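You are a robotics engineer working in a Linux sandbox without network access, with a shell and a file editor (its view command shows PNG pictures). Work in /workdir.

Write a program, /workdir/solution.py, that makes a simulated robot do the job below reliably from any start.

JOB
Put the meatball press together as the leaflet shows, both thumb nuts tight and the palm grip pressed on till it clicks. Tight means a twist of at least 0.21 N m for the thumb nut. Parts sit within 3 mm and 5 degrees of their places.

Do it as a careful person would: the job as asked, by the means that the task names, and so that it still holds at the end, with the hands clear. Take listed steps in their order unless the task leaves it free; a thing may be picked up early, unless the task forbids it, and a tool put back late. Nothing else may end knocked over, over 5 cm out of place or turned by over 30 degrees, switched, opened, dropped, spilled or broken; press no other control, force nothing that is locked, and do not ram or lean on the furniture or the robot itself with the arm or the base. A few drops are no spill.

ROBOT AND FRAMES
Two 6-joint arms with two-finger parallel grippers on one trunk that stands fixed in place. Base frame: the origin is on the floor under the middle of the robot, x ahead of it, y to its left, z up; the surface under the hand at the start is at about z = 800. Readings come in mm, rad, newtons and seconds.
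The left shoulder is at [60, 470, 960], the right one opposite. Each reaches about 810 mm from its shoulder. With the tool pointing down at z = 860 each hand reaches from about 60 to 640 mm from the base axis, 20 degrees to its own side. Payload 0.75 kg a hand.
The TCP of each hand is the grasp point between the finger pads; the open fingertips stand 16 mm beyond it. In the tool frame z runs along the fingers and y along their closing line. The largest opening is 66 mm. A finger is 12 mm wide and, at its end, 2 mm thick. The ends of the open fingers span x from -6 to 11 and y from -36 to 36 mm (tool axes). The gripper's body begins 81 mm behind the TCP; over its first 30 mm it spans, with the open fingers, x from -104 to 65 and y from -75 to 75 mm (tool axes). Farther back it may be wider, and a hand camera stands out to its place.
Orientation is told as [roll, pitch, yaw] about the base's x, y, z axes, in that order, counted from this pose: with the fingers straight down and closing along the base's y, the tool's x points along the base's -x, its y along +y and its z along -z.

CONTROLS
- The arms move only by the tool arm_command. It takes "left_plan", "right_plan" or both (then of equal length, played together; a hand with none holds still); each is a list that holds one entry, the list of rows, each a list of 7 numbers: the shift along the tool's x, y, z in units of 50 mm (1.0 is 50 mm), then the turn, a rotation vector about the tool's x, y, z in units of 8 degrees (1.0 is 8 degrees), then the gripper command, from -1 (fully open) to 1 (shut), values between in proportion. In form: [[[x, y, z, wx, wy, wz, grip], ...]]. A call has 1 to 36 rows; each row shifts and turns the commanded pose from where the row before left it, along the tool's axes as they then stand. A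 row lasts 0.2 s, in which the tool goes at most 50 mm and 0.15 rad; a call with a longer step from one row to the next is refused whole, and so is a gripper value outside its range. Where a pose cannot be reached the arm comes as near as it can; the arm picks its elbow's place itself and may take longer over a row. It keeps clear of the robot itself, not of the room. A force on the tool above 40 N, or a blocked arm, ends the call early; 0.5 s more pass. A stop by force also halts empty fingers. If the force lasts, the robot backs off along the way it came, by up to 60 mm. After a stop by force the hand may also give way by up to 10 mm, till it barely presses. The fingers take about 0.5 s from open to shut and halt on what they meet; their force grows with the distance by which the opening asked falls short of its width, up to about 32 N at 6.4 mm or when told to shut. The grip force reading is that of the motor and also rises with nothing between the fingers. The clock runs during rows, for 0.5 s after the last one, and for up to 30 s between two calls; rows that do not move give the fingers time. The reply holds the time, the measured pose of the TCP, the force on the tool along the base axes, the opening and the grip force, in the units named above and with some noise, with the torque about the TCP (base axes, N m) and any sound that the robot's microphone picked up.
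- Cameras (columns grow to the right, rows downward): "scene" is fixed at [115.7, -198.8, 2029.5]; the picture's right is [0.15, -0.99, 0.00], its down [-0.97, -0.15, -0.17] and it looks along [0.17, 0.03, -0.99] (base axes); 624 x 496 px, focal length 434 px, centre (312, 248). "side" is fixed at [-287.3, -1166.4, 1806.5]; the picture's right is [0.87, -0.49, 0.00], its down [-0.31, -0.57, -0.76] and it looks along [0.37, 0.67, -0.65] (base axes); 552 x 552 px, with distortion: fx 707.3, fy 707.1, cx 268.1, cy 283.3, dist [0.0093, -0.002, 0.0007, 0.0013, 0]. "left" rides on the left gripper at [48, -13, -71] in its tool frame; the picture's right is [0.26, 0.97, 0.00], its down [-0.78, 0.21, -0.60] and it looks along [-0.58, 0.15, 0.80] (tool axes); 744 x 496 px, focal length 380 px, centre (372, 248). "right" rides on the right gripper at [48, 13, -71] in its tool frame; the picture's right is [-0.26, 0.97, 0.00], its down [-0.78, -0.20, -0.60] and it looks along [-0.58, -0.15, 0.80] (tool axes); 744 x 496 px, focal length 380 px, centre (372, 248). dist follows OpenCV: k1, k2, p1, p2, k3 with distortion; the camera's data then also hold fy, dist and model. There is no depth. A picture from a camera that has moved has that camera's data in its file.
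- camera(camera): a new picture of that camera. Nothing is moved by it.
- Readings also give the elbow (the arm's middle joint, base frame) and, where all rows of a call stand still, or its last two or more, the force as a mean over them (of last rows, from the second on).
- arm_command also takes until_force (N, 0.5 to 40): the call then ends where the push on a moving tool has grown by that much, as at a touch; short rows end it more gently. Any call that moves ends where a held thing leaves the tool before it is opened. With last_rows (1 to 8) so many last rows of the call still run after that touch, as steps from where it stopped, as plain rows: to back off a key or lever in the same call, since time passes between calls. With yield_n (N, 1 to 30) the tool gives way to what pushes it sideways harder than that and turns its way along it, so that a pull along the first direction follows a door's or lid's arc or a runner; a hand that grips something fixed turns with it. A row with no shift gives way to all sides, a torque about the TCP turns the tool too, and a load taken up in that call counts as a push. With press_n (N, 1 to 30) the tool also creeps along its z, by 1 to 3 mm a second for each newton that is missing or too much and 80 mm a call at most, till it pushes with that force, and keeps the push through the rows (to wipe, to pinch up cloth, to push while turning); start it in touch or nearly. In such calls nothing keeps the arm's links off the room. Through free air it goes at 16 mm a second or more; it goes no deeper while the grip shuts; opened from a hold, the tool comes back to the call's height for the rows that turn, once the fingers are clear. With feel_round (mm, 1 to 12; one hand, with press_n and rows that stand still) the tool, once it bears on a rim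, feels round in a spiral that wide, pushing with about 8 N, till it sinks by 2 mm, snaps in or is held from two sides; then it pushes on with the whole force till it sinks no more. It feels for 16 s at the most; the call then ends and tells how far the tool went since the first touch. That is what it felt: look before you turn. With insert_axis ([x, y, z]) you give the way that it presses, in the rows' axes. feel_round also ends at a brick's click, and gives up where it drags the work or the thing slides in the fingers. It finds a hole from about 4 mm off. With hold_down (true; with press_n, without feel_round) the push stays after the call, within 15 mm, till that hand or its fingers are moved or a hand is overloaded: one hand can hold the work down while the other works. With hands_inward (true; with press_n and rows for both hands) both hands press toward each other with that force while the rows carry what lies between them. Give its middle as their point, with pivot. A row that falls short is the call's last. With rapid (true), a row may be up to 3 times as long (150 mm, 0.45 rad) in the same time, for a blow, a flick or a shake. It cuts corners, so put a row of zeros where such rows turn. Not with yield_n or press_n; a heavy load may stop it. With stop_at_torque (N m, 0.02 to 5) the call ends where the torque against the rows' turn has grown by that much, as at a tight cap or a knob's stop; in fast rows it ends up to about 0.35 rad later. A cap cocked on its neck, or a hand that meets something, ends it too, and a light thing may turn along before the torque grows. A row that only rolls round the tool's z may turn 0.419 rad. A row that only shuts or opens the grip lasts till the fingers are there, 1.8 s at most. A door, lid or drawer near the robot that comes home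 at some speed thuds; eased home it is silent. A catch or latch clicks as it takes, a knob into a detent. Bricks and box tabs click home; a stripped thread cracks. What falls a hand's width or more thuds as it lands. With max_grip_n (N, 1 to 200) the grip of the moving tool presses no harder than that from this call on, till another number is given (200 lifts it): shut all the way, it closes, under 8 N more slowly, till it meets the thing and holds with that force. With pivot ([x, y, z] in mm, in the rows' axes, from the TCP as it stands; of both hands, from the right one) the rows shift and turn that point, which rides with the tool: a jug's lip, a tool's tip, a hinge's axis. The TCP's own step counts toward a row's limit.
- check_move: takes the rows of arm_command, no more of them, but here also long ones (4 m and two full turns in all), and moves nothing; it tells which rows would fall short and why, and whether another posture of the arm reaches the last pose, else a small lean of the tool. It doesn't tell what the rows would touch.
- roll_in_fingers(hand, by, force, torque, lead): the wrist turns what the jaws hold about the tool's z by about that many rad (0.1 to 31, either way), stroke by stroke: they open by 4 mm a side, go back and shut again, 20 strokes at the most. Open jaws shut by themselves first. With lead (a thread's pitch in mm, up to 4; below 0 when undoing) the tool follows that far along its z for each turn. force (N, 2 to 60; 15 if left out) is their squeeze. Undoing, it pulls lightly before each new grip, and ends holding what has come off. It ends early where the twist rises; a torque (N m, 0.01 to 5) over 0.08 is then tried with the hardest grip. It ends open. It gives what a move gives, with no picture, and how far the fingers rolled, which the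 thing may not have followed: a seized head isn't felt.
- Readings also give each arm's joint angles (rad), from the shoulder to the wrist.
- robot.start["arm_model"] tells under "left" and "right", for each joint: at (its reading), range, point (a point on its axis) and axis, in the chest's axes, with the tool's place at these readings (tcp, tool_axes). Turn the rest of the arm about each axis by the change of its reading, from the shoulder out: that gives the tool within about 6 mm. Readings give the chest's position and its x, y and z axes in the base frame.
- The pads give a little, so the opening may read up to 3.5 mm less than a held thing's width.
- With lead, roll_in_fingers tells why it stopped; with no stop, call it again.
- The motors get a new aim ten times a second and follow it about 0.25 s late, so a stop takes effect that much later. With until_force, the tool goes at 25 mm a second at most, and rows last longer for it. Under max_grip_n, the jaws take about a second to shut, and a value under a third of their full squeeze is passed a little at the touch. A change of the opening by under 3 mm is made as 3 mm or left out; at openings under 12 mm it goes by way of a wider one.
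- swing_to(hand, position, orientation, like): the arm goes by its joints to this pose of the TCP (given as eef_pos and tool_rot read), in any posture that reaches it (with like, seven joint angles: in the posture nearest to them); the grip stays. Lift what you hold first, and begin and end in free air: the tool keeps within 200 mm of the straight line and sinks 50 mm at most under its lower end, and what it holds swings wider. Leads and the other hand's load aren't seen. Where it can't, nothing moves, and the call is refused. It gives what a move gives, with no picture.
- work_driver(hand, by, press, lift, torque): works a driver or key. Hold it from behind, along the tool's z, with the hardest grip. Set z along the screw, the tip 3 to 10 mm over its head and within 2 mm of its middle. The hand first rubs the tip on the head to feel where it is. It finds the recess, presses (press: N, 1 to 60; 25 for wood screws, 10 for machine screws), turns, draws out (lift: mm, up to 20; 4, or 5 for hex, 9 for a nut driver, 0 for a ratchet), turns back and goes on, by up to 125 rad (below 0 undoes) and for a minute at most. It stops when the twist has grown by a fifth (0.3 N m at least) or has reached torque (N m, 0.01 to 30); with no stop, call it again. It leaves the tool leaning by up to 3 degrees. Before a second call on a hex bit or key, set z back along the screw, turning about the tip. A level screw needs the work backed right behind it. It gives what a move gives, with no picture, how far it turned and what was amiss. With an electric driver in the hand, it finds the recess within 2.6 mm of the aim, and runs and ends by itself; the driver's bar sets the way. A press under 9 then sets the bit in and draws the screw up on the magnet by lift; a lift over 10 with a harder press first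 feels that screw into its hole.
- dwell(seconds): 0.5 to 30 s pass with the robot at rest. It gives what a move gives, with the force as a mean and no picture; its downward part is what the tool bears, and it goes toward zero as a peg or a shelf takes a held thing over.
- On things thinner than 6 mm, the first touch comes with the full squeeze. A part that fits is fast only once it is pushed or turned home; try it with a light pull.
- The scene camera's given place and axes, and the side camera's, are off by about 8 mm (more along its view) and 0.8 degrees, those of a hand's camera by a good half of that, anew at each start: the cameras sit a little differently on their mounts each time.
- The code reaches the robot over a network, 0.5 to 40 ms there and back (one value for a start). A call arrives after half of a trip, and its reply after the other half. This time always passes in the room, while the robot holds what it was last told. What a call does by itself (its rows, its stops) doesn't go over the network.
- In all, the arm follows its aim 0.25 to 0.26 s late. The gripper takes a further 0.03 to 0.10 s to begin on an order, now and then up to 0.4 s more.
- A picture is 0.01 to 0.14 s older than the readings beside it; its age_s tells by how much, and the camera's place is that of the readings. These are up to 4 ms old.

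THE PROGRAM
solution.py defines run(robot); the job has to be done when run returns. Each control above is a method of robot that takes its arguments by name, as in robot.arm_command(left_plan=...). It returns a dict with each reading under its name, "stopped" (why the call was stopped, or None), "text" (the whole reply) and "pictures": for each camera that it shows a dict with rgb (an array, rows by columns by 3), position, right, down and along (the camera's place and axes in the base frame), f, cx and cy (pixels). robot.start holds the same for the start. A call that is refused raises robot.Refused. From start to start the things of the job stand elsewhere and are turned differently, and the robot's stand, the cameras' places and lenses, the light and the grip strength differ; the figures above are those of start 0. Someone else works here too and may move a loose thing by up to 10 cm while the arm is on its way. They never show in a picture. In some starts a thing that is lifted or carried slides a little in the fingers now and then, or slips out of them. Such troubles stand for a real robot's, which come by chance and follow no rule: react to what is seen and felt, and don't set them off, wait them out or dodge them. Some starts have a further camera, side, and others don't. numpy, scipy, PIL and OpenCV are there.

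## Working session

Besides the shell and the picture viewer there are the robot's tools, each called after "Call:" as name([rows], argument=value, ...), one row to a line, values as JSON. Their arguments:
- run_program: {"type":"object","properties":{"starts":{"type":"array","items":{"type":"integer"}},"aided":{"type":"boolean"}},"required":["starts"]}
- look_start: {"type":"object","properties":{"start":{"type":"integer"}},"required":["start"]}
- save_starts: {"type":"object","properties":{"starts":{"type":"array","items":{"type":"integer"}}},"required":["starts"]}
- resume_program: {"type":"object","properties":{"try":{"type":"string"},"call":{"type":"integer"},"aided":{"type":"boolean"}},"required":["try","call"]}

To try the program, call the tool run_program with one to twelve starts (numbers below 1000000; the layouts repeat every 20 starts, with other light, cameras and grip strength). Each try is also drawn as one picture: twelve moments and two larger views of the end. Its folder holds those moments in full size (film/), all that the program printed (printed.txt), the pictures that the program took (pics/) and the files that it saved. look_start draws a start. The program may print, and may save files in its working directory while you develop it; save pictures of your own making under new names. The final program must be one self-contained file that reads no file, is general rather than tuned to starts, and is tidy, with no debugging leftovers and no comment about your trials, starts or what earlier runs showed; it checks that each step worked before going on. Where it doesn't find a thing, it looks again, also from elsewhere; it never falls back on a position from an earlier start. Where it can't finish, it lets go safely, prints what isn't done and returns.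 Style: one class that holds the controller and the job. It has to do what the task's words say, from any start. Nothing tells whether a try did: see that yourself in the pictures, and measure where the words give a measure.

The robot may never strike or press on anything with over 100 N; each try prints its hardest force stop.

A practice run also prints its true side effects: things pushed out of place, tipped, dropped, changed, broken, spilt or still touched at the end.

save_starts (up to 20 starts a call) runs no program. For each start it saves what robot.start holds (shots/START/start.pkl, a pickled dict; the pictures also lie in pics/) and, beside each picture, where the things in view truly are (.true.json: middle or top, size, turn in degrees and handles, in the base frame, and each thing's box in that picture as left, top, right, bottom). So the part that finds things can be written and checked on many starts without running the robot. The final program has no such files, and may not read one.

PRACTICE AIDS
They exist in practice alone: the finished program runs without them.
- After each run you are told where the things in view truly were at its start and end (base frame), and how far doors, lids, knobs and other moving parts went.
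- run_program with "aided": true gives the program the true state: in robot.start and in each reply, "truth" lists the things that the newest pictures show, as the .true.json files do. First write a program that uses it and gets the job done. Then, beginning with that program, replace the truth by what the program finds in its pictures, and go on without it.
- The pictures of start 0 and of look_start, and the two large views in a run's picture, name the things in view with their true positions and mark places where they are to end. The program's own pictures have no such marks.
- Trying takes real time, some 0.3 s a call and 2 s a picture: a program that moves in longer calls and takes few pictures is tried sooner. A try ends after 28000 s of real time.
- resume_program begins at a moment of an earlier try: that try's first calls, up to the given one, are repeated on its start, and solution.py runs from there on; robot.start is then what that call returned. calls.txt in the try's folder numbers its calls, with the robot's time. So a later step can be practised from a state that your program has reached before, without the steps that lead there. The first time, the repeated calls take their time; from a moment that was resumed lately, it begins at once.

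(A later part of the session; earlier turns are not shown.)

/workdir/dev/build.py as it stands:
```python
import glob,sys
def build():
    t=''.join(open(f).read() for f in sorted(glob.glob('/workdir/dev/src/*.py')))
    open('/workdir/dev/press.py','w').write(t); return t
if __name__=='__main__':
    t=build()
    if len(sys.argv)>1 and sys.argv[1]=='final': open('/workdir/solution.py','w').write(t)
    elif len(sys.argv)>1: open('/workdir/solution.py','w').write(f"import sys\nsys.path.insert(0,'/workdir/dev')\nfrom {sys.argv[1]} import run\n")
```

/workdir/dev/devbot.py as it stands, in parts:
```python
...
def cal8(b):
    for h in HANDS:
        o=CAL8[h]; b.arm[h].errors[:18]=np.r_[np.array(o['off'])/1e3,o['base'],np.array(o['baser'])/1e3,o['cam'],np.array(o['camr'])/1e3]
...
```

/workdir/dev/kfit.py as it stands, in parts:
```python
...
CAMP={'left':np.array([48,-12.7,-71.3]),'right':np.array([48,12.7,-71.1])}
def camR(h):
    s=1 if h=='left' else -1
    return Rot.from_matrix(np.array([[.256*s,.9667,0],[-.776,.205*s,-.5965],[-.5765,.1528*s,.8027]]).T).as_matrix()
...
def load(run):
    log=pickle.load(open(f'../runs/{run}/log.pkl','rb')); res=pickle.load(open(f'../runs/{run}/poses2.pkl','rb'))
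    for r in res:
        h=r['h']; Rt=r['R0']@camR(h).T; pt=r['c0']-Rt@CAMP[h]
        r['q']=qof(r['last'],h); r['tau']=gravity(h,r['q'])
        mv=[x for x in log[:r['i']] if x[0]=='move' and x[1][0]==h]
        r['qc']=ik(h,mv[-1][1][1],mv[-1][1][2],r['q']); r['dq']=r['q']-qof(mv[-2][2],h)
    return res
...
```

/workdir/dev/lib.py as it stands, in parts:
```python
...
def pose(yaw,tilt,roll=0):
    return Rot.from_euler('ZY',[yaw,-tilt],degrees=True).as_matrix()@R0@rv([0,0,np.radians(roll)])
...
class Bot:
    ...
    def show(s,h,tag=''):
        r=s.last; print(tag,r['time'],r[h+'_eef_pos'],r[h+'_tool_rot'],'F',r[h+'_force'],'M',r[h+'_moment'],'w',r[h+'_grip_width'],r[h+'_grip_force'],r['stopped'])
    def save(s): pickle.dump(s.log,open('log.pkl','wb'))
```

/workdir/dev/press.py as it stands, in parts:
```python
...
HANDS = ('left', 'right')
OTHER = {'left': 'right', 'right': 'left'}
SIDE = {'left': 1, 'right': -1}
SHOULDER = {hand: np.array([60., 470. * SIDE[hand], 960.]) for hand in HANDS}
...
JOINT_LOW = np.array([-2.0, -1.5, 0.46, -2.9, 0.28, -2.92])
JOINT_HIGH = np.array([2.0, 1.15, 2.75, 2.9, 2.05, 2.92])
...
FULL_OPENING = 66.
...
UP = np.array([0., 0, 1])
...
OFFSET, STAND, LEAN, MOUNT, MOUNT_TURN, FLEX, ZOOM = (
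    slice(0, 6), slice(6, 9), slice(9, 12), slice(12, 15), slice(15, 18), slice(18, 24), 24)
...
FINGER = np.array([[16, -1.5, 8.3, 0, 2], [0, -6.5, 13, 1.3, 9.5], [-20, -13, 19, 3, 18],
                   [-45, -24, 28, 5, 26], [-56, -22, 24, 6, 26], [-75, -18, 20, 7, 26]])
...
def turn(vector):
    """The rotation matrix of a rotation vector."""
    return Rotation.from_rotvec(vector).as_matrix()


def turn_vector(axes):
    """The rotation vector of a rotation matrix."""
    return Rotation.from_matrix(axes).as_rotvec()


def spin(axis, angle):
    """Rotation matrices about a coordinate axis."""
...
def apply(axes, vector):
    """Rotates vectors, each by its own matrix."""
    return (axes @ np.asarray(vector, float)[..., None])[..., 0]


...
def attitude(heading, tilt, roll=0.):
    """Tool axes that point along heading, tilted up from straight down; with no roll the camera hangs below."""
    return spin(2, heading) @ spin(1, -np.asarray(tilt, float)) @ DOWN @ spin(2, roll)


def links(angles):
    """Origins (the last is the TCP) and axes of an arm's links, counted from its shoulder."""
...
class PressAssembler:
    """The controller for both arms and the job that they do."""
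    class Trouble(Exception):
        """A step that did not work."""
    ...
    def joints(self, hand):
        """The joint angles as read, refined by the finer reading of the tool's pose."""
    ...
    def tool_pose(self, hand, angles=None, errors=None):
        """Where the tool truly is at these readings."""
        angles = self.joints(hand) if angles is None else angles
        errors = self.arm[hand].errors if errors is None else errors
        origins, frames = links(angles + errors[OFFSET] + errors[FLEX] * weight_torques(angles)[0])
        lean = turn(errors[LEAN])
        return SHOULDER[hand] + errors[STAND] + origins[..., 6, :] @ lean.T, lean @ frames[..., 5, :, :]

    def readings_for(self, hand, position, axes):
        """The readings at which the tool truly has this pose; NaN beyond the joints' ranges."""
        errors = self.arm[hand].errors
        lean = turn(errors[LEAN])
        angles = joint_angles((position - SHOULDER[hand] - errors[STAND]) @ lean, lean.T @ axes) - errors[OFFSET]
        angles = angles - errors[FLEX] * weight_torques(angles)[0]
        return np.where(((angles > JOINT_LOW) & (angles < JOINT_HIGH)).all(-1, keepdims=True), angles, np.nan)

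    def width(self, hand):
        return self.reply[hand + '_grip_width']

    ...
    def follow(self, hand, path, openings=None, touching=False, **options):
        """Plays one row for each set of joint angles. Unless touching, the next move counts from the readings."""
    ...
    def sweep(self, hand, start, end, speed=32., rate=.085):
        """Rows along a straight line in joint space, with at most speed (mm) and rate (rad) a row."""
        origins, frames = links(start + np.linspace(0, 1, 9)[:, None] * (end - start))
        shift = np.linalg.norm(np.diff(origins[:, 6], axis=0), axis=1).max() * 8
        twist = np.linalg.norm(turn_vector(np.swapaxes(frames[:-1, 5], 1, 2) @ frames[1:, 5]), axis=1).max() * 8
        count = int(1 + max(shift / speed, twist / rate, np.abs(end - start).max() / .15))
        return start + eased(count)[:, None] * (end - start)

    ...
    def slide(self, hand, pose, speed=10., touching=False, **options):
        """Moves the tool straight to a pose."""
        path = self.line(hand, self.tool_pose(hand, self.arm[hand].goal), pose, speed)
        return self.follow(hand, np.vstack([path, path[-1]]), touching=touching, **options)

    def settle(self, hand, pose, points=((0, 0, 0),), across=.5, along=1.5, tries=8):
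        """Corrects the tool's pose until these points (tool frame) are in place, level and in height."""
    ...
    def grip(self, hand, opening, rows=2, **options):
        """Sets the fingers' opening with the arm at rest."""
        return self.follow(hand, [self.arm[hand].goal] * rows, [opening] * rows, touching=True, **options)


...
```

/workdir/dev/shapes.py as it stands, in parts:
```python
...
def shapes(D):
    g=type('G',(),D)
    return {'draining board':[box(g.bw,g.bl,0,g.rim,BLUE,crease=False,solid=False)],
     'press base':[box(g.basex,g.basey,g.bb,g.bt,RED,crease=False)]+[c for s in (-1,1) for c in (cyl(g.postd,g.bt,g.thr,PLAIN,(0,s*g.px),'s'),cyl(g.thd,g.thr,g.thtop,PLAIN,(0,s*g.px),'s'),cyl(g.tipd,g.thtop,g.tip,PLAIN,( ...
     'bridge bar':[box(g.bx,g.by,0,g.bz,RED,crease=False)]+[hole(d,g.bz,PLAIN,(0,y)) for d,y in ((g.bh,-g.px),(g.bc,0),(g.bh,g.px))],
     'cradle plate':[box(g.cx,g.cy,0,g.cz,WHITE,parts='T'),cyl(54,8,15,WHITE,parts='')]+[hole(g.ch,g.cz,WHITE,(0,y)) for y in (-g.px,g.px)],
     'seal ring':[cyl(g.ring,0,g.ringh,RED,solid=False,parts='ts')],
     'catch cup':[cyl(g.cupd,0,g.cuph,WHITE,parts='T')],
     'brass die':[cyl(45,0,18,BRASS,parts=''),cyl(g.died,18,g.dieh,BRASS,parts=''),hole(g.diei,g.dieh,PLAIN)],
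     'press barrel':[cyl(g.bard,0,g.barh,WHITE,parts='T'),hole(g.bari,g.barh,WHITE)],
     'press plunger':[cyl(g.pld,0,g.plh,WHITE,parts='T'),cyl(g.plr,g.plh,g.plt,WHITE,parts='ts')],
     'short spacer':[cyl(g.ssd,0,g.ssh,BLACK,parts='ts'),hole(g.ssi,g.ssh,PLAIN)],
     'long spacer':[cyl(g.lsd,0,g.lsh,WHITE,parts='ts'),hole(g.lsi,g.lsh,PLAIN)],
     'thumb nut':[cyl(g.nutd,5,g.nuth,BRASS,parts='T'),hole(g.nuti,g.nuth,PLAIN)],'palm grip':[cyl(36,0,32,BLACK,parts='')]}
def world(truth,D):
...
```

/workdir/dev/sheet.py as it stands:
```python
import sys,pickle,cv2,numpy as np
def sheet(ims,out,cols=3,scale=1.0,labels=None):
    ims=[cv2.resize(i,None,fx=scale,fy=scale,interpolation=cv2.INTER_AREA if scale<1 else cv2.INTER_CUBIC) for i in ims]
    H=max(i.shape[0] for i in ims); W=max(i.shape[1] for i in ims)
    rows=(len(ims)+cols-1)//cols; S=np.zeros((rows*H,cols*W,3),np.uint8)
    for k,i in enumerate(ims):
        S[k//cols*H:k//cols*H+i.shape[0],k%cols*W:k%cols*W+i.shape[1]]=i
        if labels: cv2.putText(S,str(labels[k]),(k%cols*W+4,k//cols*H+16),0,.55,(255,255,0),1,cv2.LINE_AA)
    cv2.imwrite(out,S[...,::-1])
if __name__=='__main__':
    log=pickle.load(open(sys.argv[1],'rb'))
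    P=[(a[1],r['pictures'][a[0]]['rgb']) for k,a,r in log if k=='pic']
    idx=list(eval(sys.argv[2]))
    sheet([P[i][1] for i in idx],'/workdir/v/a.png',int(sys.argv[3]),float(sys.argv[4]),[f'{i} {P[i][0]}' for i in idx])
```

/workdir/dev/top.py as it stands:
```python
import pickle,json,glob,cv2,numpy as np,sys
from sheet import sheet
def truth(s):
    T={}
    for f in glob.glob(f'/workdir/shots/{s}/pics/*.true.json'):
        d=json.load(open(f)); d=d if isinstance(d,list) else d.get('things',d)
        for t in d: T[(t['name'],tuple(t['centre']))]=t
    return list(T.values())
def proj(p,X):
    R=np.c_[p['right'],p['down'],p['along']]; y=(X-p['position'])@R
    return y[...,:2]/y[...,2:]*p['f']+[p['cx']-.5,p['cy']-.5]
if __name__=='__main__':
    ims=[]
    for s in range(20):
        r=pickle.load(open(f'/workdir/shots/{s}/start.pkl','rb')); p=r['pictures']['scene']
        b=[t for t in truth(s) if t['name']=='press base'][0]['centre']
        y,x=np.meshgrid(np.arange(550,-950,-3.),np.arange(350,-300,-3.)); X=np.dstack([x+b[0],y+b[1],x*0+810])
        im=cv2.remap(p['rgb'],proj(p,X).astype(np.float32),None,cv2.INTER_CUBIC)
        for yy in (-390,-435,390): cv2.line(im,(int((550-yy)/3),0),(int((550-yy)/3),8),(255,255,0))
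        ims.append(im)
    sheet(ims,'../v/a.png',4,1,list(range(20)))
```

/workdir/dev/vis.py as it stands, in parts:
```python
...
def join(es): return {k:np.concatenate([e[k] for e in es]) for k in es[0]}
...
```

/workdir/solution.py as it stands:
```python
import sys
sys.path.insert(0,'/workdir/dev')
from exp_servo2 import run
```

View /workdir/v/a.png

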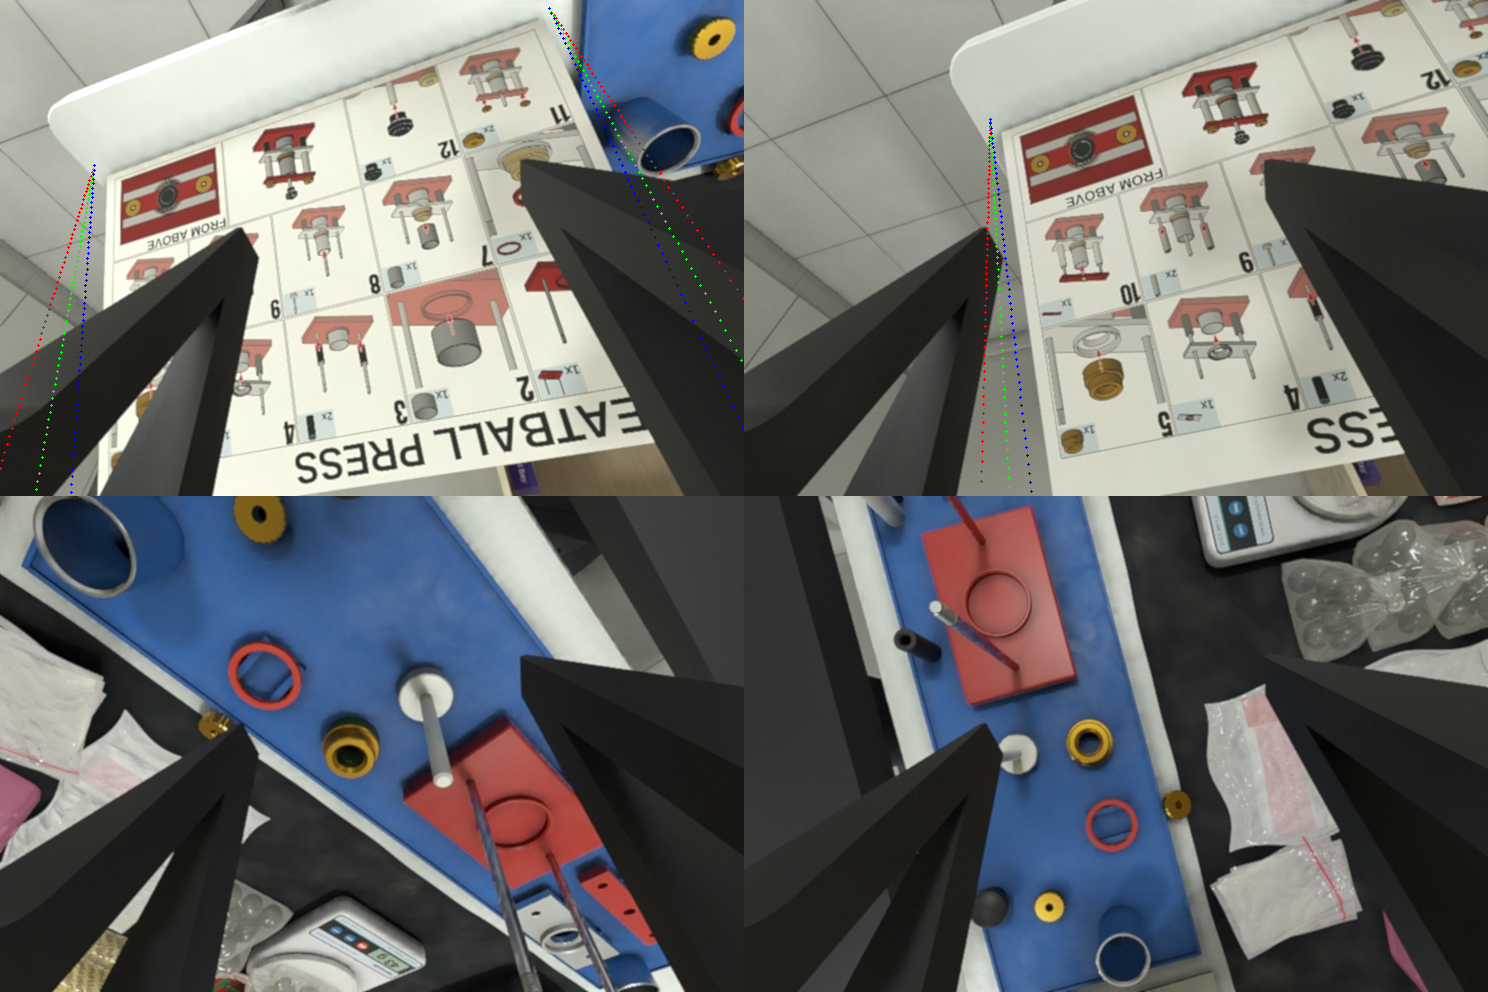

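```bash
cd /workdir/dev; cat > src/07_shapes.py <<'E'

# ---------------------------------------------------------------- the things

# What sets an edge off from its surroundings in a picture.
PLAIN, BLUE, RED, BRASS, WHITE, BLACK = range(6)


def block(x, y, z, look=PLAIN, edges='', hides=True):
    """A box between the given limits. Its edges that count: t top, b bottom; in capitals also towards its own side."""
    low, high = np.array([x, y, z], float).T
    return Record(form='block', centre=(low + high) / 2, half=(high - low) / 2, look=look, edges=edges, hides=hides)


def drum(diameter, z, look=PLAIN, edges='', y=0., x=0., hides=True):
    """An upright cylinder; s among its edges stands for its sides."""
    return Record(form='drum', centre=np.array([x, y, (z[0] + z[1]) / 2]), look=look, edges=edges, hides=hides,
                  half=np.array([diameter, diameter, z[1] - z[0]]) / 2)


def bore(diameter, z, look=PLAIN, y=0., facing=1):
    """The rim of a hole in a face that looks up or down."""
    return Record(form='bore', centre=np.array([0., y, z]), half=np.array([diameter, diameter, 0]) / 2, look=look,
                  facing=facing, hides=False)


def kind(name, shape, mass=0., width=0., grip_at=0., tilt=45., squeeze=200., headings=None):
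    """A sort of thing: how it looks and how it is taken (width and height of the grip, best tilt in degrees)."""
    height = max(piece.centre[2] + piece.half[2] for piece in shape)
    return Record(name=name, shape=shape, mass=mass, width=width, grip_at=grip_at, tilt=tilt, squeeze=squeeze,
                  headings=headings, height=height, radius=max(piece.half[0] for piece in shape))


POST_Y, POST_TOP, BASE_TOP = 62., 187., 19.
TABLE_Z, BOARD_FLOOR = 800., 9.
POSTS = (POST_Y, -POST_Y)

BOARD = kind('draining board', [block((-105, 105), (-390, 390), (0, 11.2), BLUE, 'tb', hides=False)])
BASE = kind('base', [block((-54.8, 54.8), (-84.9, 84.9), (4, BASE_TOP), RED, 'tb'), drum(64, (BASE_TOP, 26.5))]
            + [drum(8, (BASE_TOP, 183), PLAIN, 's', y) for y in POSTS] + [drum(6, (183, POST_TOP), PLAIN, 't', y) for y in POSTS])
CUP = kind('catch cup', [drum(54, (0, 35.7), WHITE, 'T')], .04, 54, 25, 40)
SHORT_SPACER = kind('short spacer', [drum(20, (0, 52), BLACK, 'ts')], .02, 20, 38, 58)
CRADLE = kind('cradle plate', [block((-29, 29), (-80, 80), (0, 7.7), WHITE, 'T'), drum(54, (7.7, 15))]
              + [bore(9.6, 7.7, WHITE, y) for y in POSTS], .19, 54, 12, 40, headings=(-15, -10, -5, 0, 5, 10, 15))
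DIE = kind('brass die', [drum(45.5, (0, 18), BRASS, 's'), drum(38, (18, 27), BRASS, 'T'), bore(24, 27)], .2, 45.5, 14, 40)
RING = kind('seal ring', [drum(51.3, (0, 5.2), RED, 'ts', hides=False)], .005, 51.3, 2.6, 35, squeeze=4)
BARREL = kind('barrel', [drum(47, (0, 58), WHITE, 'T'), bore(40, 58, WHITE)], .15, 47, 42, 45)
PLUNGER = kind('plunger', [drum(39, (0, 13.2), WHITE, 'T'), drum(10.3, (13.2, 107.5), WHITE, 'ts')], .03, 10.3, 92, 55)
LONG_SPACER = kind('long spacer', [drum(20, (0, 79), WHITE, 'ts'), bore(11, 79)], .03, 20, 62, 55)
BRIDGE = kind('bridge bar', [block((-15, 15), (-80, 80), (0, 10), RED, 'tb'), bore(12.2, 10)]
              + [bore(9.8, 10, PLAIN, y) for y in POSTS], .13, 30, 6, 30, headings=(90,))
NUT = kind('thumb nut', [drum(16, (0, 6)), drum(29.5, (6, 15), BRASS, 'T'), bore(7.5, 15)], .06, 29.5, 10.5, 35)
PALM_GRIP = kind('palm grip', [drum(24, (0, 18), BLACK, 's'), drum(36, (18, 32), BLACK, 's')], .03, 36, 23, 35)

# What stands round the board, in its axes: its floor, rim, ribs and pegs, the table, and the wares behind it.
SURROUNDINGS = ([block((-105, 105), (-390, 390), (-50, BOARD_FLOOR)), block((-150, 900), (-900, 900), (-50, 0)),
                 block((142, 900), (-900, -130), (0, 33)), block((150, 900), (260, 900), (0, 65)),
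                 block((200, 900), (-900, 900), (0, 100)), block((-88, 120), (-845, -408), (0, 4))]
                + [block((x - 2, x + 2), (-390, 390), (0, 11.5)) for x in (-103, 103)]
                + [block((-105, 105), (y - 2, y + 2), (0, 11.5)) for y in (-388, 388)]
                + [block((-33, 95), (y - 2, y + 2), (0, 17)) for y in (165, 245)]
                + [block((24, 76), (y - 2, y + 2), (0, 17)) for y in (-221, -249)]
                + [drum(9, (0, 25), x=-72, y=y) for y in (135, 190, 245, 300)])
LEAFLET = block((0, 150), (-845, -412), (0, 318))
LEAFLET_FOOT, LEAFLET_LEAN = np.array([-86., 0, 0]), .555
ROBOT_STAND = [block((-300, 180), (-700, 700), (700, 835))] + [drum(150, (800, 1000), x=60, y=y) for y in (-470, 470)]


def hand_balls(hand, opening):
    """Balls (x, y, z, radius in the tool frame) that cover a gripper and its wrist."""
    balls = []
    for z in (15, 12.5, 10, 7, 3.5, -.5, -5.5, -11.5, -19, -28, -38, -48, -58, -68):
        x0, x1, y0, y1 = (np.interp(-z, -FINGER[:, 0], column) for column in FINGER.T[1:])
        radius = (y1 - y0) / 2
        for x in np.linspace(x0 + .9 * radius, x1 - .9 * radius, 4):
            balls += [(x, side * (opening / 2 + y0 + radius), z, 1.1 * radius) for side in (-1, 1)]
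    y = -13 * SIDE[hand]
    balls += [(x, along, -86.5, 15) for x in (-6, 12) for along in np.linspace(-64, 64, 11)]
    balls += [(54.5, y, -82, 16), (32, y / 2, -86, 9), (-9, 0, -108, 33), (-9, 0, -135, 35), (-8, 0, -165, 38), (-50, 0, -122, 17)]
    balls += [(x, along, z, 19) for x, z in ((-96, -108), (-76, -118)) for along in (-9, 9)]
    return np.array(balls)


def thing_balls(sort):
    """Balls that cover a part, in its own axes."""
    balls = []
    for piece in sort.shape:
        if piece.form != 'bore':
            radius = max(piece.half.min(), 4.)
            spread = np.maximum(piece.half - radius, 0)
            grid = np.meshgrid(*(np.linspace(-s, s, int(1 + np.ceil(s / max(radius, 7)) * 2)) for s in spread))
            points = np.stack(grid, -1).reshape(-1, 3)
            if piece.form == 'drum' and spread[0]:
                points[:, :2] /= np.maximum(np.hypot(*points.T[:2]) / spread[0], 1)[:, None]
            balls += [(*point, 1.25 * radius) for point in points + piece.centre]
    return np.array(balls)


def distance_to(piece, points):
    """How far points, given in a shape's axes, are outside one of its pieces."""
    out = np.abs(points - piece.centre.astype(points.dtype))
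    if piece.form == 'drum':
        out = np.stack([np.hypot(out[..., 0], out[..., 1]), out[..., 2]], -1)
    out -= piece.half[3 - out.shape[-1]:].astype(points.dtype)
    return np.sqrt((np.maximum(out, 0)**2).sum(-1)) + np.minimum(out.max(-1), 0)


def thing(sort, position, axes=None):
    return Record(kind=sort, position=np.array(position, float), axes=np.eye(3) if axes is None else axes, fitted=False)


def onto(pose, local):
    """A pose given in the axes of another pose, in the axes that this one is given in."""
    return pose[0] + apply(pose[1], local[0]), pose[1] @ local[1]


def inverse(pose):
    back = np.swapaxes(pose[1], -1, -2)
    return -apply(back, pose[0]), back


def pose_of(item):
    return item.position, item.axes

E
cat > src/30_plan.py <<'E'
    # ------------------------------------------------------------ keeping clear

    def balls(self, hand, angles, opening, hold=None):
        """Centres (for each set of readings) and radii of balls that cover an arm, with a part that it holds."""
        local = hand_balls(hand, opening)
        if hold:
            cover = thing_balls(hold.kind)
            local = np.vstack([local, np.c_[hold.position + cover[:, :3] @ hold.axes.T, cover[:, 3]]])
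        position, axes = self.tool_pose(hand, angles)
        origins = SHOULDER[hand] + links(angles)[0]
        t = np.linspace(0, 1, 8)[:, None]
        limbs = [origins[:, 2:3] + t * (origins[:, 4:5] - origins[:, 2:3]), origins[:, :1] + t[4:] * (origins[:, 2:3] - origins[:, :1])]
        centres = np.concatenate([position[:, None] + local[:, :3] @ np.swapaxes(axes, 1, 2), *limbs], 1)
        return centres.astype(np.float32), np.r_[local[:, 3], [45] * 12].astype(np.float32)

    def obstacles(self, skip=()):
        """Pairs of a pose and the pieces that stand there."""
        held = [arm.held for arm in self.arm.values()]
        found = [((np.zeros(3), np.eye(3)), ROBOT_STAND), (pose_of(self.board), SURROUNDINGS),
                 (onto(pose_of(self.board), (LEAFLET_FOOT, spin(1, LEAFLET_LEAN))), [LEAFLET])]
        return found + [(pose_of(item), [piece for piece in item.kind.shape if piece.form != 'bore'])
                        for item in [self.base] + self.things if not any(item is other for other in [*skip, *held])]

    def clearance(self, hand, angles, opening, hold=None, skip=(), other_arm=True):
        """The least gap (counted up to 30 mm) between an arm and everything else, for each set of readings."""
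        gaps = np.full(len(angles), -100.)
        reached = ~np.isnan(angles).any(1)
        if not reached.any():
            return gaps
        centres, radii = self.balls(hand, angles[reached], opening, hold)
        groups = [np.arange(len(radii) - 12), np.arange(len(radii) - 12, len(radii))]
        least = np.full(len(centres), 30.)
        for group in groups:
            middle = centres[:, group].mean(1)
            span = (np.linalg.norm(centres[:, group] - middle[:, None], axis=2) + radii[group]).max() + 30
            for (position, axes), pieces in self.obstacles(skip):
                for piece in pieces:
                    if piece.centre[2] > 700 and group is groups[1]:
                        continue
                    near = (distance_to(piece, (middle - position) @ axes) < span) & (least > 0)
                    if near.any():
                        points = (centres[near][:, group] - position.astype(np.float32)) @ axes.astype(np.float32)
                        least[near] = np.minimum(least[near], (distance_to(piece, points) - radii[group]).min(1))
        if other_arm:
            other = self.arm[OTHER[hand]]
            theirs, sizes = self.balls(OTHER[hand], self.joints(OTHER[hand])[None], other.opening, other.hold)
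            apart = np.linalg.norm(centres[:, ::-3, None] - theirs[0, ::-3], axis=3) - radii[::-3, None] - sizes[::-3]
            least = np.minimum(least, apart.min((1, 2)) - 20)
        folded = (angles[reached, 4] > 1.65) & (np.abs(angles[reached, 5]) > 1.9)
        gaps[reached] = np.where(folded, -100, least)
        return gaps

    def route(self, hand, goal, opening):
        """The corners of a short way through joint space that keeps clear of everything."""
        arm = self.arm[hand]
        start = arm.goal
        ends = self.clearance(hand, np.array([start, goal]), opening, arm.hold)
        weights = np.array([500, 450, 350, 120, 180, 60])
        lift = np.array([0, -1, .15, 0, .5, 0])
        ways = [[start, goal]]
        for first in (0, .1, .2, .3, .45, .6):
            for second in (0, .1, .2, .3, .45, .6):
                ways.append([start, start + first * lift, goal + second * lift, goal])
        for _ in range(120):
            stray = self.rng.normal(0, [.15, .15, .25, .3, .3, .3], (2, 6)) + self.rng.uniform(0, .7, (2, 1)) * lift
            ways.append([start, start + self.rng.uniform(0, .4) * (goal - start) + stray[0],
                         goal + self.rng.uniform(0, .4) * (start - goal) + stray[1], goal])
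        ways = [np.clip(way, np.minimum(JOINT_LOW, start), np.maximum(JOINT_HIGH, start)) for way in ways]
        lengths = [np.linalg.norm(np.diff(way, axis=0) * weights, axis=1) for way in ways]
        best, best_gap = None, -np.inf
        for index in np.argsort([length.sum() for length in lengths]):
            marks = np.r_[0, np.cumsum(lengths[index] + 1e-6)]
            along = np.linspace(0, marks[-1], int(3 + marks[-1] / 16))
            samples = np.stack([np.interp(along, marks, column) for column in ways[index].T], 1)
            wanted = np.minimum(22, np.minimum(ends[0] - 2 + along / 6, ends[1] - 2 + (marks[-1] - along) / 6))
            for stride in (5, 1):
                gap = (self.clearance(hand, samples[::stride], opening, arm.hold) - wanted[::stride]).min()
                if gap < max(best_gap, -14):
                    break
            else:
                best, best_gap = ways[index], gap
                if gap >= 0:
                    break
        if best is None:
            raise self.Trouble(f'the {hand} arm has no free way')
        return best

    def travel(self, hand, goal, opening=None):
        """Takes an arm through free air to the given readings."""
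        arm = self.arm[hand]
        if np.isnan(goal).any():
            raise self.Trouble(f'a place is out of the {hand} arm\'s reach')
        opening = arm.opening if opening is None else opening
        corners = self.route(hand, goal, max(opening, self.width(hand)))
        pace = (22., .07) if arm.held else (32., .085)
        path = [self.sweep(hand, a, b, *pace) for a, b in zip(corners, corners[1:]) if np.abs(b - a).max() > 1e-6]
        path = np.vstack([*path, goal, goal])
        if not self.follow(hand, path, [opening] * len(path)):
            raise self.Trouble(f'the {hand} arm was stopped on its way: {self.reply["stopped"]}')

    # ------------------------------------------------------------ choosing grips

    @staticmethod
    def grip_poses(sort, heading, tilt, roll):
        """Tool poses in a part's axes that put the pads on it, the fingertips no deeper than the part allows."""
        axes = attitude(heading, tilt, roll)
        corners = np.array([[-1.5, 0, 16], [8.3, 0, 16]])
        lowest = corners[np.argmin((axes @ corners.T)[..., 2, :], -1)]
        pad = np.array([3.3, 0, 6])
        drop = -apply(axes, lowest - pad)[..., 2]
        share = np.clip((sort.grip_at - sort.tip_floor) / drop, 0, 1)[..., None]
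        return UP * sort.grip_at - apply(axes, lowest + share * (pad - lowest)), axes

    def rate_poses(self, hand, stages, skip, other_arm=False):
        """The cost of each of a set of tool paths, given as stages of (positions, axes, opening)."""
        gap, cost = np.full(len(stages[0][0]), 12.), 0
        for position, axes, opening in stages:
            angles = self.readings_for(hand, position, axes)
            angles[gap < 0] = np.nan
            gap = np.minimum(gap, self.clearance(hand, angles, opening, skip=skip, other_arm=other_arm))
            room = np.minimum(angles - JOINT_LOW, JOINT_HIGH - angles)
            cost = np.maximum(cost, (np.maximum(.3 - room, 0)**2).sum(1) * 40 + .3 * angles[:, 3]**2 + .1 * angles[:, 5]**2)
        return np.where(gap > .5, cost + 12 / (np.maximum(gap, 0) + .5), np.inf)

    def rate_picks(self, hand, part, grips):
        """The cost of taking a part with each of these grips."""
        position, axes = onto(pose_of(part), grips)
        wide = min(part.kind.width + 14, FULL_OPENING)
        stages = [(position - back * axes[..., 2], axes, wide) for back in (0, 15, 30, APPROACH)]
        return self.rate_poses(hand, stages + [(position + UP * rise, axes, part.kind.width) for rise in (20, 45)], [part])

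    def rate_placings(self, hand, part, seat, grips):
        """The cost of lowering a part onto its seat with each of these grips, and of leaving it there."""
        position, axes = onto(self.seat_pose(seat), grips)
        loose = min(part.kind.width + 9, FULL_OPENING)
        stages = [(position + UP * rise, axes, part.kind.width) for rise in np.linspace(seat.drop + 14, 0, 5)[:-1]]
        return self.rate_poses(hand, [(position - back * axes[..., 2], axes, loose) for back in (0, 20, 45)] + stages, [part])

    def seat_pose(self, seat):
        return onto(pose_of(self.base), (np.array([0, seat.y, seat.z]), np.eye(3)))

    def choose_grip(self, parts, seats, hands=HANDS):
        """The best way to take one of these parts to one of these seats."""
        sort = parts[0].kind
        headings = np.arange(-180, 180, 10) if sort.headings is None else np.r_[sort.headings, np.add(sort.headings, 180)]
        tilts = np.arange(10, 71, 5)
        roll, tilt, heading = (np.radians(grid.ravel()) for grid in np.meshgrid((0, 180), tilts, headings, indexing='ij'))
        grips = self.grip_poses(sort, heading, tilt, roll)
        liking = ((np.degrees(tilt) - sort.tilt) / 12)**2 + roll / np.pi * sort.roll_cost
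        best = Record(cost=np.inf)
        for hand in hands:
            picks = [self.rate_picks(hand, part, grips) for part in parts]
            for seat in seats if np.isfinite(picks).any() else ():
                placing = self.rate_placings(hand, parts[0], seat, grips)
                if sort.headings is None:
                    placing = np.repeat(placing.reshape(-1, len(headings)).min(1), len(headings))
                else:
                    placing = np.repeat(placing.reshape(-1, 2, len(sort.headings)).min(1, keepdims=True), 2, 1).ravel()
                for part, picking in zip(parts, picks):
                    cost = picking + placing + liking
                    i = np.argmin(cost)
                    if cost[i] < best.cost:
                        best = Record(cost=cost[i], hand=hand, part=part, seat=seat, grip=(grips[0][i], grips[1][i]),
                                      style=np.degrees([heading[i], tilt[i], roll[i]]))
        return best

E
python3 - <<'E'
import re
p='/workdir/dev/src/07_shapes.py'; t=open(p).read()
t=t.replace("def kind(name, shape, mass=0., width=0., grip_at=0., tilt=45., squeeze=200., headings=None):","def kind(name, shape, mass=0., width=0., grip_at=0., tilt=45., squeeze=200., headings=None, tip_floor=3., roll_cost=1.):")
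t=t.replace("headings=headings, height","headings=headings, tip_floor=tip_floor, roll_cost=roll_cost, height")
t=t.replace(".19, 54, 12, 40, headings",".19, 54, 12, 40, tip_floor=8.5, headings").replace(".2, 45.5, 14, 40)",".2, 45.5, 14, 40, tip_floor=10)").replace("squeeze=4)","squeeze=4, tip_floor=0)")
t=t.replace(".13, 30, 6, 30, headings",".13, 30, 6, 30, tip_floor=-2, headings").replace(".06, 29.5, 10.5, 35)",".06, 29.5, 10.5, 35, tip_floor=4)")
t=t.replace("POSTS = (POST_Y, -POST_Y)","POSTS = (POST_Y, -POST_Y)\nAPPROACH = 50.")
open(p,'w').write(t)
E
cat >> devbot.py <<'E'
KINDS={'catch cup':CUP,'short spacer':SHORT_SPACER,'cradle plate':CRADLE,'brass die':DIE,'seal ring':RING,'press barrel':BARREL,'press plunger':PLUNGER,'long spacer':LONG_SPACER,'bridge bar':BRIDGE,'thumb nut':NUT,'palm grip':PALM_GRIP}
def from_truth(b,truth):
    b.things=[]
    base=[t for t in truth if t['name']=='press base'][0]['centre']
    b.base=thing(BASE,[*base[:2],809]); b.board=thing(BOARD,[*base[:2],800])
    for t in truth:
        if t['name'] in KINDS:
            k=KINDS[t['name']]; R=spin(2,np.radians(t['yaw']+90) if k.headings else 0); c=np.array(t['centre'],float)
            if t['tilt']: R=spin(1,np.radians(t['tilt'])*np.sign(c[0]-base[0]))@R; p=c-R[:,2]*k.height/2
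            else: p=[*c[:2],t['foot_top_z'][0]]
            b.things.append(thing(k,p,R))
def seat(k,y,z,top): return Record(kind=k,y=y,z=z,drop=top-z)
SEATS=[[seat(CUP,0,19,26.5)],[seat(SHORT_SPACER,y,19,187) for y in POSTS],[seat(CRADLE,0,71,187)],[seat(DIE,0,78.7,86)],[seat(RING,0,96.7,105.7)],[seat(BARREL,0,101.7,105.7)],
  [seat(PLUNGER,0,105.7,159.7)],[seat(LONG_SPACER,y,78.7,187) for y in POSTS],[seat(BRIDGE,0,157.7,213)],[seat(NUT,y,167.7,187) for y in POSTS],[seat(PALM_GRIP,0,200,213)]]
E
cat > t_plan.py <<'E'
from devbot import *
from top import truth
for s in eval(sys.argv[1]):
    r=Record(start=pickle.load(open(f'/workdir/shots/{s}/start.pkl','rb'))); b=PressAssembler(r); from_truth(b,truth(s)); out=[]; t0=time.time()
    for seats in SEATS:
        seats=list(seats)
        while seats:
            parts=[t for t in b.things if t.kind is seats[0].kind and not t.fitted]
            g=b.choose_grip(parts,seats)
            if np.isinf(g.cost): out.append(f'{seats[0].kind.name[:5]} FAIL'); g.part=parts[0]; g.seat=seats[0]
            else: out.append(f'{seats[0].kind.name[:5]} {g.hand[0]}{g.style[0]:.0f}/{g.style[1]:.0f}{"T" if g.style[2] else ""} {g.cost:.0f}')
            g.part.position,g.part.axes=b.seat_pose(g.seat); g.part.fitted=True; seats=[x for x in seats if x is not g.seat]
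    print(s,b.base.position[:2],' | '.join(out),f'{time.time()-t0:.0f}s',flush=True)
E
python3 build.py; python3 t_plan.py 'range(20)'
```

```text
0 [ 348.   12.] catch l-120/40 4 | short l-140/55 4 | short l-160/50T 5 | cradl l170/35T 12 | brass r140/40 6 | seal  r-40/35 4 | barre r-80/45 3 | plung l-40/50 3 | long  l50/55 4 | long  l-180/55T 4 | bridg FAIL | thumb l-10/35 5 | thumb r-50/35 5 | palm  r-70/35 3 21s
1 [ 398.   62.] catch l-120/40 4 | short l80/55 4 | short l80/50T 5 | cradl l5/45 5 | brass r80/35 5 | seal  r-30/40 4 | barre r-70/45 3 | plung l-40/50 3 | long  r40/55 4 | long  l-110/55 4 | bridg FAIL | thumb r-180/35 4 | thumb r-70/45 6 | palm  r-60/35 3 21s
2 [448. -38.] catch l70/40 4 | short r-10/55 4 | short l60/50 7 | cradl l170/45 5 | brass r120/35 6 | seal  r-20/35 4 | barre r-90/45 3 | plung r130/50 3 | long  r40/50 4 | long  l80/50 4 | bridg FAIL | thumb r-180/35 4 | thumb r-60/35 5 | palm  r-70/35 3 21s
3 [498. -38.] catch l-110/45 6 | short r-10/55 4 | short l70/55 11 | cradl l-5/55 7 | brass r60/35 5 | seal  r-30/35 4 | barre r-70/45 3 | plung r120/50 3 | long  l30/50 4 | long  FAIL | bridg FAIL | thumb r70/30 5 | thumb r140/45 6 | palm  r-70/35 3 16s
4 [ 348.   62.] catch l90/40 4 | short l-130/55T 4 | short r80/55 5 | cradl l0/45 4 | brass r90/35 6 | seal  r-30/35 4 | barre r-70/45 3 | plung r150/50 3 | long  l70/55 4 | long  l-150/55T 4 | bridg FAIL | thumb l-70/35 5 | thumb r160/40 6 | palm  r-70/35 3 24s
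5 [348. -38.] catch l100/40 4 | short l60/55 4 | short l60/50 5 | cradl l0/40 4 | brass r-80/40 6 | seal  r-30/35 4 | barre r-100/45 3 | plung l-50/50 3 | long  l80/55 4 | long  l-120/65 5 | bridg FAIL | thumb r110/35 5 | thumb r-60/35 5 | palm  r-80/35 3 22s
6 [398. -38.] catch l-110/40 4 | short r-30/55 4 | short l10/55 6 | cradl l0/40 6 | brass r130/40 6 | seal  r-20/35 4 | barre r-90/45 3 | plung l-50/50 3 | long  r90/50 4 | long  l-110/70 6 | bridg FAIL | thumb r-50/35 5 | thumb r-60/35 5 | palm  r-70/35 3 23s
7 [348. -38.] catch l-120/40 4 | short r140/55 4 | short l-140/50 5 | cradl l0/40 4 | brass r150/35 6 | seal  r-30/35 4 | barre r-90/45 3 | plung l-40/50 3 | long  r10/50 4 | long  l-120/65 5 | bridg FAIL | thumb r-180/30 4 | thumb r-80/35 6 | palm  r-80/35 3 24s
8 [ 348.   12.] catch l-120/40 4 | short l-150/55T 4 | short l20/50 4 | cradl l0/40 4 | brass r130/40 6 | seal  r-30/35 4 | barre r-80/45 3 | plung l-40/50 3 | long  r30/50 4 | long  l40/55 4 | bridg FAIL | thumb r0/35 4 | thumb r160/35 5 | palm  r-20/35 3 25s
9 [ 448.   62.] catch l-100/40 4 | short l30/55 4 | short l-160/50T 6 | cradl l5/45 5 | brass r90/40 6 | seal  r-20/40 5 | barre r-20/35 3 | plung r130/50 3 | long  l-130/55 4 | long  l90/55 4 | bridg FAIL | thumb r-180/35 4 | thumb r-60/55 9 | palm  r-70/40 3 17s
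10 [ 448.   12.] catch l80/40 4 | short l40/55 4 | short l50/55 4 | cradl l0/40 4 | brass r80/35 5 | seal  r-10/35 4 | barre r-90/45 3 | plung l-40/50 3 | long  l50/55 4 | long  l80/55 4 | bridg FAIL | thumb r0/35 4 | thumb r150/45 6 | palm  r-30/35 3 19s
11 [ 398.   12.] catch l-110/40 4 | short l40/55 4 | short l50/55 4 | cradl l0/40 4 | brass r140/40 6 | seal  r140/35 4 | barre r-90/45 3 | plung r130/50 3 | long  l-120/55 4 | long  l70/60 4 | bridg FAIL | thumb r150/35 5 | thumb r10/15 12 | palm  r-70/35 3 18s
12 [348. -38.] catch l120/40T 4 | short l-150/55 4 | short l70/50T 5 | cradl l0/40 4 | brass r130/40 6 | seal  r-90/35 4 | barre r-90/45 3 | plung r-60/50 3 | long  l0/55 4 | long  l-120/65 5 | bridg FAIL | thumb r130/35 5 | thumb r-80/35 5 | palm  r-80/35 3 20s
13 [448. -38.] catch l-110/40 4 | short l50/55 4 | short r100/50 8 | cradl l-5/50 5 | brass r70/35 6 | seal  r-20/35 4 | barre r-90/45 3 | plung r130/50 3 | long  r90/50 4 | long  l70/50 4 | bridg FAIL | thumb r-50/35 5 | thumb r-70/35 5 | palm  r-90/35 3 17s
14 [ 428.   12.] catch l-110/40 4 | short l60/55 4 | short l80/55 4 | cradl l0/40 4 | brass r70/35 6 | seal  r-30/35 4 | barre r-110/35T 4 | plung r-60/50 3 | long  l80/55 4 | long  l10/55 8 | bridg FAIL | thumb l-70/35 5 | thumb r120/40 6 | palm  r-40/35 3 17s
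15 [398. -38.] catch l-120/40 4 | short l-150/55 4 | short l60/55 5 | cradl l0/45 4 | brass r80/35 6 | seal  r-90/35 4 | barre r140/45 3 | plung r130/50 3 | long  l-100/50 4 | long  l50/70 6 | bridg FAIL | thumb l-70/30 5 | thumb r-80/35 5 | palm  r-70/35 3 20s
16 [ 448.   62.] catch l-100/40 4 | short l-110/55 4 | short l-120/55 4 | cradl l180/40 4 | brass r90/40 5 | seal  r10/45 7 | barre r-10/35 3 | plung r130/50 3 | long  l60/55 4 | long  l-110/55 4 | bridg FAIL | thumb r0/40 4 | thumb r-60/55 9 | palm  r-80/40 3 15s
17 [ 348.   12.] catch l-120/40 4 | short l-100/50 5 | short r100/50 5 | cradl l0/40 4 | brass r130/40 6 | seal  r150/35 4 | barre r-80/45 3 | plung l-40/50 3 | long  r40/50 4 | long  l-120/50 4 | bridg FAIL | thumb r100/35 5 | thumb r-50/35 5 | palm  r-60/35 3 21s
18 [ 398.   12.] catch l80/40 4 | short r0/55 4 | short r40/55 4 | cradl l0/40 4 | brass r80/35 6 | seal  r-20/35 4 | barre r-80/45 3 | plung l-40/50 3 | long  l80/55 4 | long  l-80/50 4 | bridg FAIL | thumb r-180/35 4 | thumb r150/35 5 | palm  r-40/35 3 18s
19 [498. -38.] catch l-100/50 5 | short l-110/55 4 | short l60/55 11 | cradl l-5/55 7 | brass r120/40 6 | seal  r-20/35 4 | barre r-70/45 3 | plung r-50/50 3 | long  l30/50 4 | long  FAIL | bridg FAIL | thumb r80/30 5 | thumb r-80/45 6 | palm  r-80/35 3 13s
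```

```bash
cd /workdir/dev; sed -i 's/.13, 30, 6, 30, tip_floor=-2/.13, 30, 6.5, 30, tip_floor=3/' src/07_shapes.py
cat > src/35_views.py <<'E'
    # ------------------------------------------------------------ choosing views

    def eye_pose(self, hand, angles=None, errors=None):
        """Where a hand's camera truly is at these readings."""
        arm = self.arm[hand]
        errors = arm.errors if errors is None else errors
        mount = arm.eye[0] + errors[MOUNT], turn(errors[MOUNT_TURN]) @ arm.eye[1]
        return onto(self.tool_pose(hand, angles, errors), mount)

    def viewpoint(self, hand, target, distance, slope, bearing=None, skip=()):
        """Readings at which a hand's camera has a free view of target, from about that far and that steeply (degrees)."""
        arm = self.arm[hand]
        if bearing is None:
            bearing = np.arctan2(*(target - SHOULDER[hand])[1::-1])
        swing, dip, far, roll = (grid.ravel() for grid in np.meshgrid(
            np.radians(np.arange(-90, 91, 15)), np.radians(np.clip(slope + np.array([-24, -12, 0, 12, 24]), 0, 90)),
            distance * np.array([.85, 1, 1.25, 1.6]), np.radians([-90, -45, 0, 45, 90, 135, -135])))
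        sight = attitude(bearing + swing, np.pi / 2 - dip, roll)
        axes = sight @ spin(1, .36) @ spin(0, .14 * SIDE[hand])
        eyes = target - sight[..., 2] * far[:, None]
        angles = self.readings_for(hand, eyes - axes @ arm.eye[0], axes)
        room = np.minimum(angles - JOINT_LOW, JOINT_HIGH - angles)
        cost = ((swing / .6)**2 + ((np.degrees(dip) - slope) / 15)**2 + (np.log(far / distance) / .25)**2 + .3 * roll**2
                + (np.maximum(.3 - room, 0)**2).sum(1) * 30 + .15 * ((angles - arm.goal)**2).sum(1))
        order = np.argsort(cost)[:min(np.isfinite(cost).sum(), 400)]
        order = order[self.clearance(hand, angles[order], FULL_OPENING) > 16][:60]
        if not len(order):
            return None
        rays = target + (eyes[order] - target)[:, None] * np.linspace(.12, 1, 30)[:, None]
        other = self.arm[OTHER[hand]]
        centres, radii = self.balls(OTHER[hand], self.joints(OTHER[hand])[None], other.opening)
        gap = (np.linalg.norm(rays[:, :, None] - centres[0, ::2], axis=3) - radii[::2]).min((1, 2))
        for (position, frame), pieces in self.obstacles(skip)[2:]:
            for piece in pieces:
                gap = np.minimum(gap, distance_to(piece, (rays - position) @ frame).min(1) + 12 * (piece.half[0] < 6))
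        return angles[order[np.argmin(cost[order] + np.clip(15 - gap, 0, 20) / 4)]]

    def park(self, hand):
        """Draws an arm back, up and to its own side."""
        rest = self.readings_for(hand, SHOULDER[hand] + [190, -60 * SIDE[hand], 190], attitude(-.3 * SIDE[hand], .3))
        if np.abs(self.arm[hand].goal - rest).max() > .08:
            self.travel(hand, rest)

E
cat > exp_a.py <<'E'
from devbot import *
from kfit import CAMP,camR
from top import truth
class Dev(PressAssembler):
    def __init__(s,robot,start=8):
        super().__init__(robot) if 'left' in robot.start['pictures'] else super().__init__(robot)
    def nominal_eye(s,h): return CAMP[h],camR(h)
    def say(s,h,tag,pose=None):
        r=s.reply; p,R=s.tool_pose(h)
        e='' if pose is None else f'err {p-pose[0]} {turn_vector(R@pose[1].T)*1e3}'
        print(f'#{len(s.robot.log)-1}',r['time'],tag,e,'F',r[h+'_force'],'M',r[h+'_moment'],'w',r[h+'_grip_width'],r[h+'_grip_force'])
    def pic(s,h,tag=''):
        last=s.reply; r=s.robot.camera(camera=h); s.robot.log[-1][1].update(tag=tag,eye=s.eye_pose(h),tools={k:s.tool_pose(k) for k in HANDS},q={k:s.joints(k) for k in HANDS},widths={k:s.width(k) for k in HANDS}); return r
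    def true(s,r,name,near):
        c=[t for t in r.get('truth',[]) if KINDS.get(t['name']) is name]
        if c: t=min(c,key=lambda t:np.linalg.norm(np.array(t['centre'])-near)); return np.array(t['centre'])-s.base.position,np.array(t['foot_top_z'])-809,t['tilt'],t['yaw']
    def take(s,g):
        h,part=g.hand,g.part; k=part.kind; arm=s.arm[h]
        s.park(OTHER[h])
        pose=onto(pose_of(part),g.grip); pre=(pose[0]-APPROACH*pose[1][:,2],pose[1])
        s.travel(h,s.readings_for(h,*pre),min(k.width+14,66)); s.settle(h,pre,across=1.5,along=2); s.pic(h,'pre '+k.name)
        s.slide(h,pose,8); s.settle(h,pose,across=1,along=1); s.say(h,'at grasp',pose)
        s.grip(h,0,6,max_grip_n=k.squeeze); s.say(h,'closed',pose)
        arm.goal=s.joints(h); arm.held=part
        hp=onto(inverse(s.tool_pose(h)),pose_of(part)); hp[0][1]=0 ; arm.hold=thing(k,*hp)
        s.pic(h,'held '+k.name)
        s.slide(h,(pose[0]+45*UP,pose[1]),8); s.say(h,'lifted')
    def placing(s,g):
        h,k=g.hand,g.part.kind; arm=s.arm[h]
        yaws=np.radians(np.arange(0,360,10) if k.headings is None else [0,180])
        grips=onto((np.zeros(3),spin(2,yaws)),inverse(pose_of(arm.hold)))
        c=s.rate_placings(h,g.part,g.seat,grips); i=np.argmin(c); print('place cost',c[i],'heading',np.degrees(np.arctan2(*grips[1][i][1::-1,2])))
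        return onto(s.seat_pose(g.seat),(grips[0][i],grips[1][i]))
    def put(s,g,hover=8):
        h,k=g.hand,g.part.kind; arm=s.arm[h]; o=OTHER[h]
        pose=s.placing(g); at=lambda z:(pose[0]+z*UP,pose[1])
        s.travel(h,s.readings_for(h,*at(g.seat.drop+14)))
        foot=[arm.hold.position]; s.settle(h,at(g.seat.drop+hover),foot,.7); s.say(h,'hover',at(g.seat.drop+hover))
        tgt=s.seat_pose(g.seat)[0]+UP*(g.seat.drop+10); q=s.viewpoint(o,tgt,190,25,skip=[s.base])
        if q is not None: s.travel(o,q); r=s.pic(o,'watch '+k.name); print('  true',s.true(r,k,tgt))
        s.pic(h,'hover '+k.name)
        s.settle(h,at(g.seat.drop+2),foot,.7); s.say(h,'hover',at(g.seat.drop+2))
        z=max(g.seat.drop-12,-3); s.slide(h,at(z),3,touching=True); s.say(h,'entered',at(z))
        if z>-3:
            if s.tool_pose(h)[0][2]-at(z)[0][2]>7: print('BLOCKED'); s.pic(o,'blocked'); raise s.Trouble('blocked')
            s.slide(h,at(-3),8,touching=True); s.say(h,'down',pose)
        s.grip(h,min(k.width+9,66),3); arm.held=arm.hold=None; s.say(h,'open',pose)
        g.part.position,g.part.axes=s.seat_pose(g.seat); g.part.fitted=True
        p,R=s.tool_pose(h); s.slide(h,(p-45*R[:,2]+3*UP,R),8)
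        r=s.pic(o,'done '+k.name); print('  true',s.true(r,k,g.part.position),[(t['centre'],t['yaw']) for t in r['truth'] if t['name']=='press base'])
    def step(s,seats):
        seats=list(seats)
        while seats:
            g=s.choose_grip([t for t in s.things if t.kind is seats[0].kind and not t.fitted],seats)
            print('==',g.part.kind.name,g.hand,g.style,g.seat.y,round(g.cost,1))
            s.take(g); s.put(g); seats=[x for x in seats if x is not g.seat]
@guarded
def run(robot):
    b=Dev(robot); cal8(b); from_truth(b,truth(8))
    b.park('left'); b.park('right')
    for seats in SEATS[:4]: b.step(seats)
E
cat > pics.py <<'E'
import sys,pickle
from sheet import sheet
log=pickle.load(open(f'/workdir/runs/{sys.argv[1]}/log.pkl','rb'))
P=[(f'{i} {a["camera"]} {a.get("tag","")}',r['pictures'][a['camera']]['rgb']) for i,(k,a,r) in enumerate(log) if k=='camera']
if len(sys.argv)<3: print([f'{i}:{p[0]}' for i,p in enumerate(P)])
else:
    idx=[i for i in eval(sys.argv[2]) if i<len(P)]; sheet([P[i][1] for i in idx],'/workdir/v/a.png',int(sys.argv[3]),float(sys.argv[4]),[P[i][0] for i in idx])
E
python3 build.py exp_a; python3 - <<'E'
from devbot import *
# sight direction check
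r=Record(start=pickle.load(open('/workdir/shots/8/start.pkl','rb'))); b=PressAssembler(r)
for h in HANDS:
    d=(spin(1,.36)@spin(0,.14*SIDE[h])).T@UP; v=d@b.arm[h].eye[1]; print(h,d,v[:2]/v[2]*380+[372,248])
E
```

```text
left [-0.35  0.13  0.93] [ 386.45  147.12]
right [-0.35 -0.13  0.93] [ 357.72  147.26]
```

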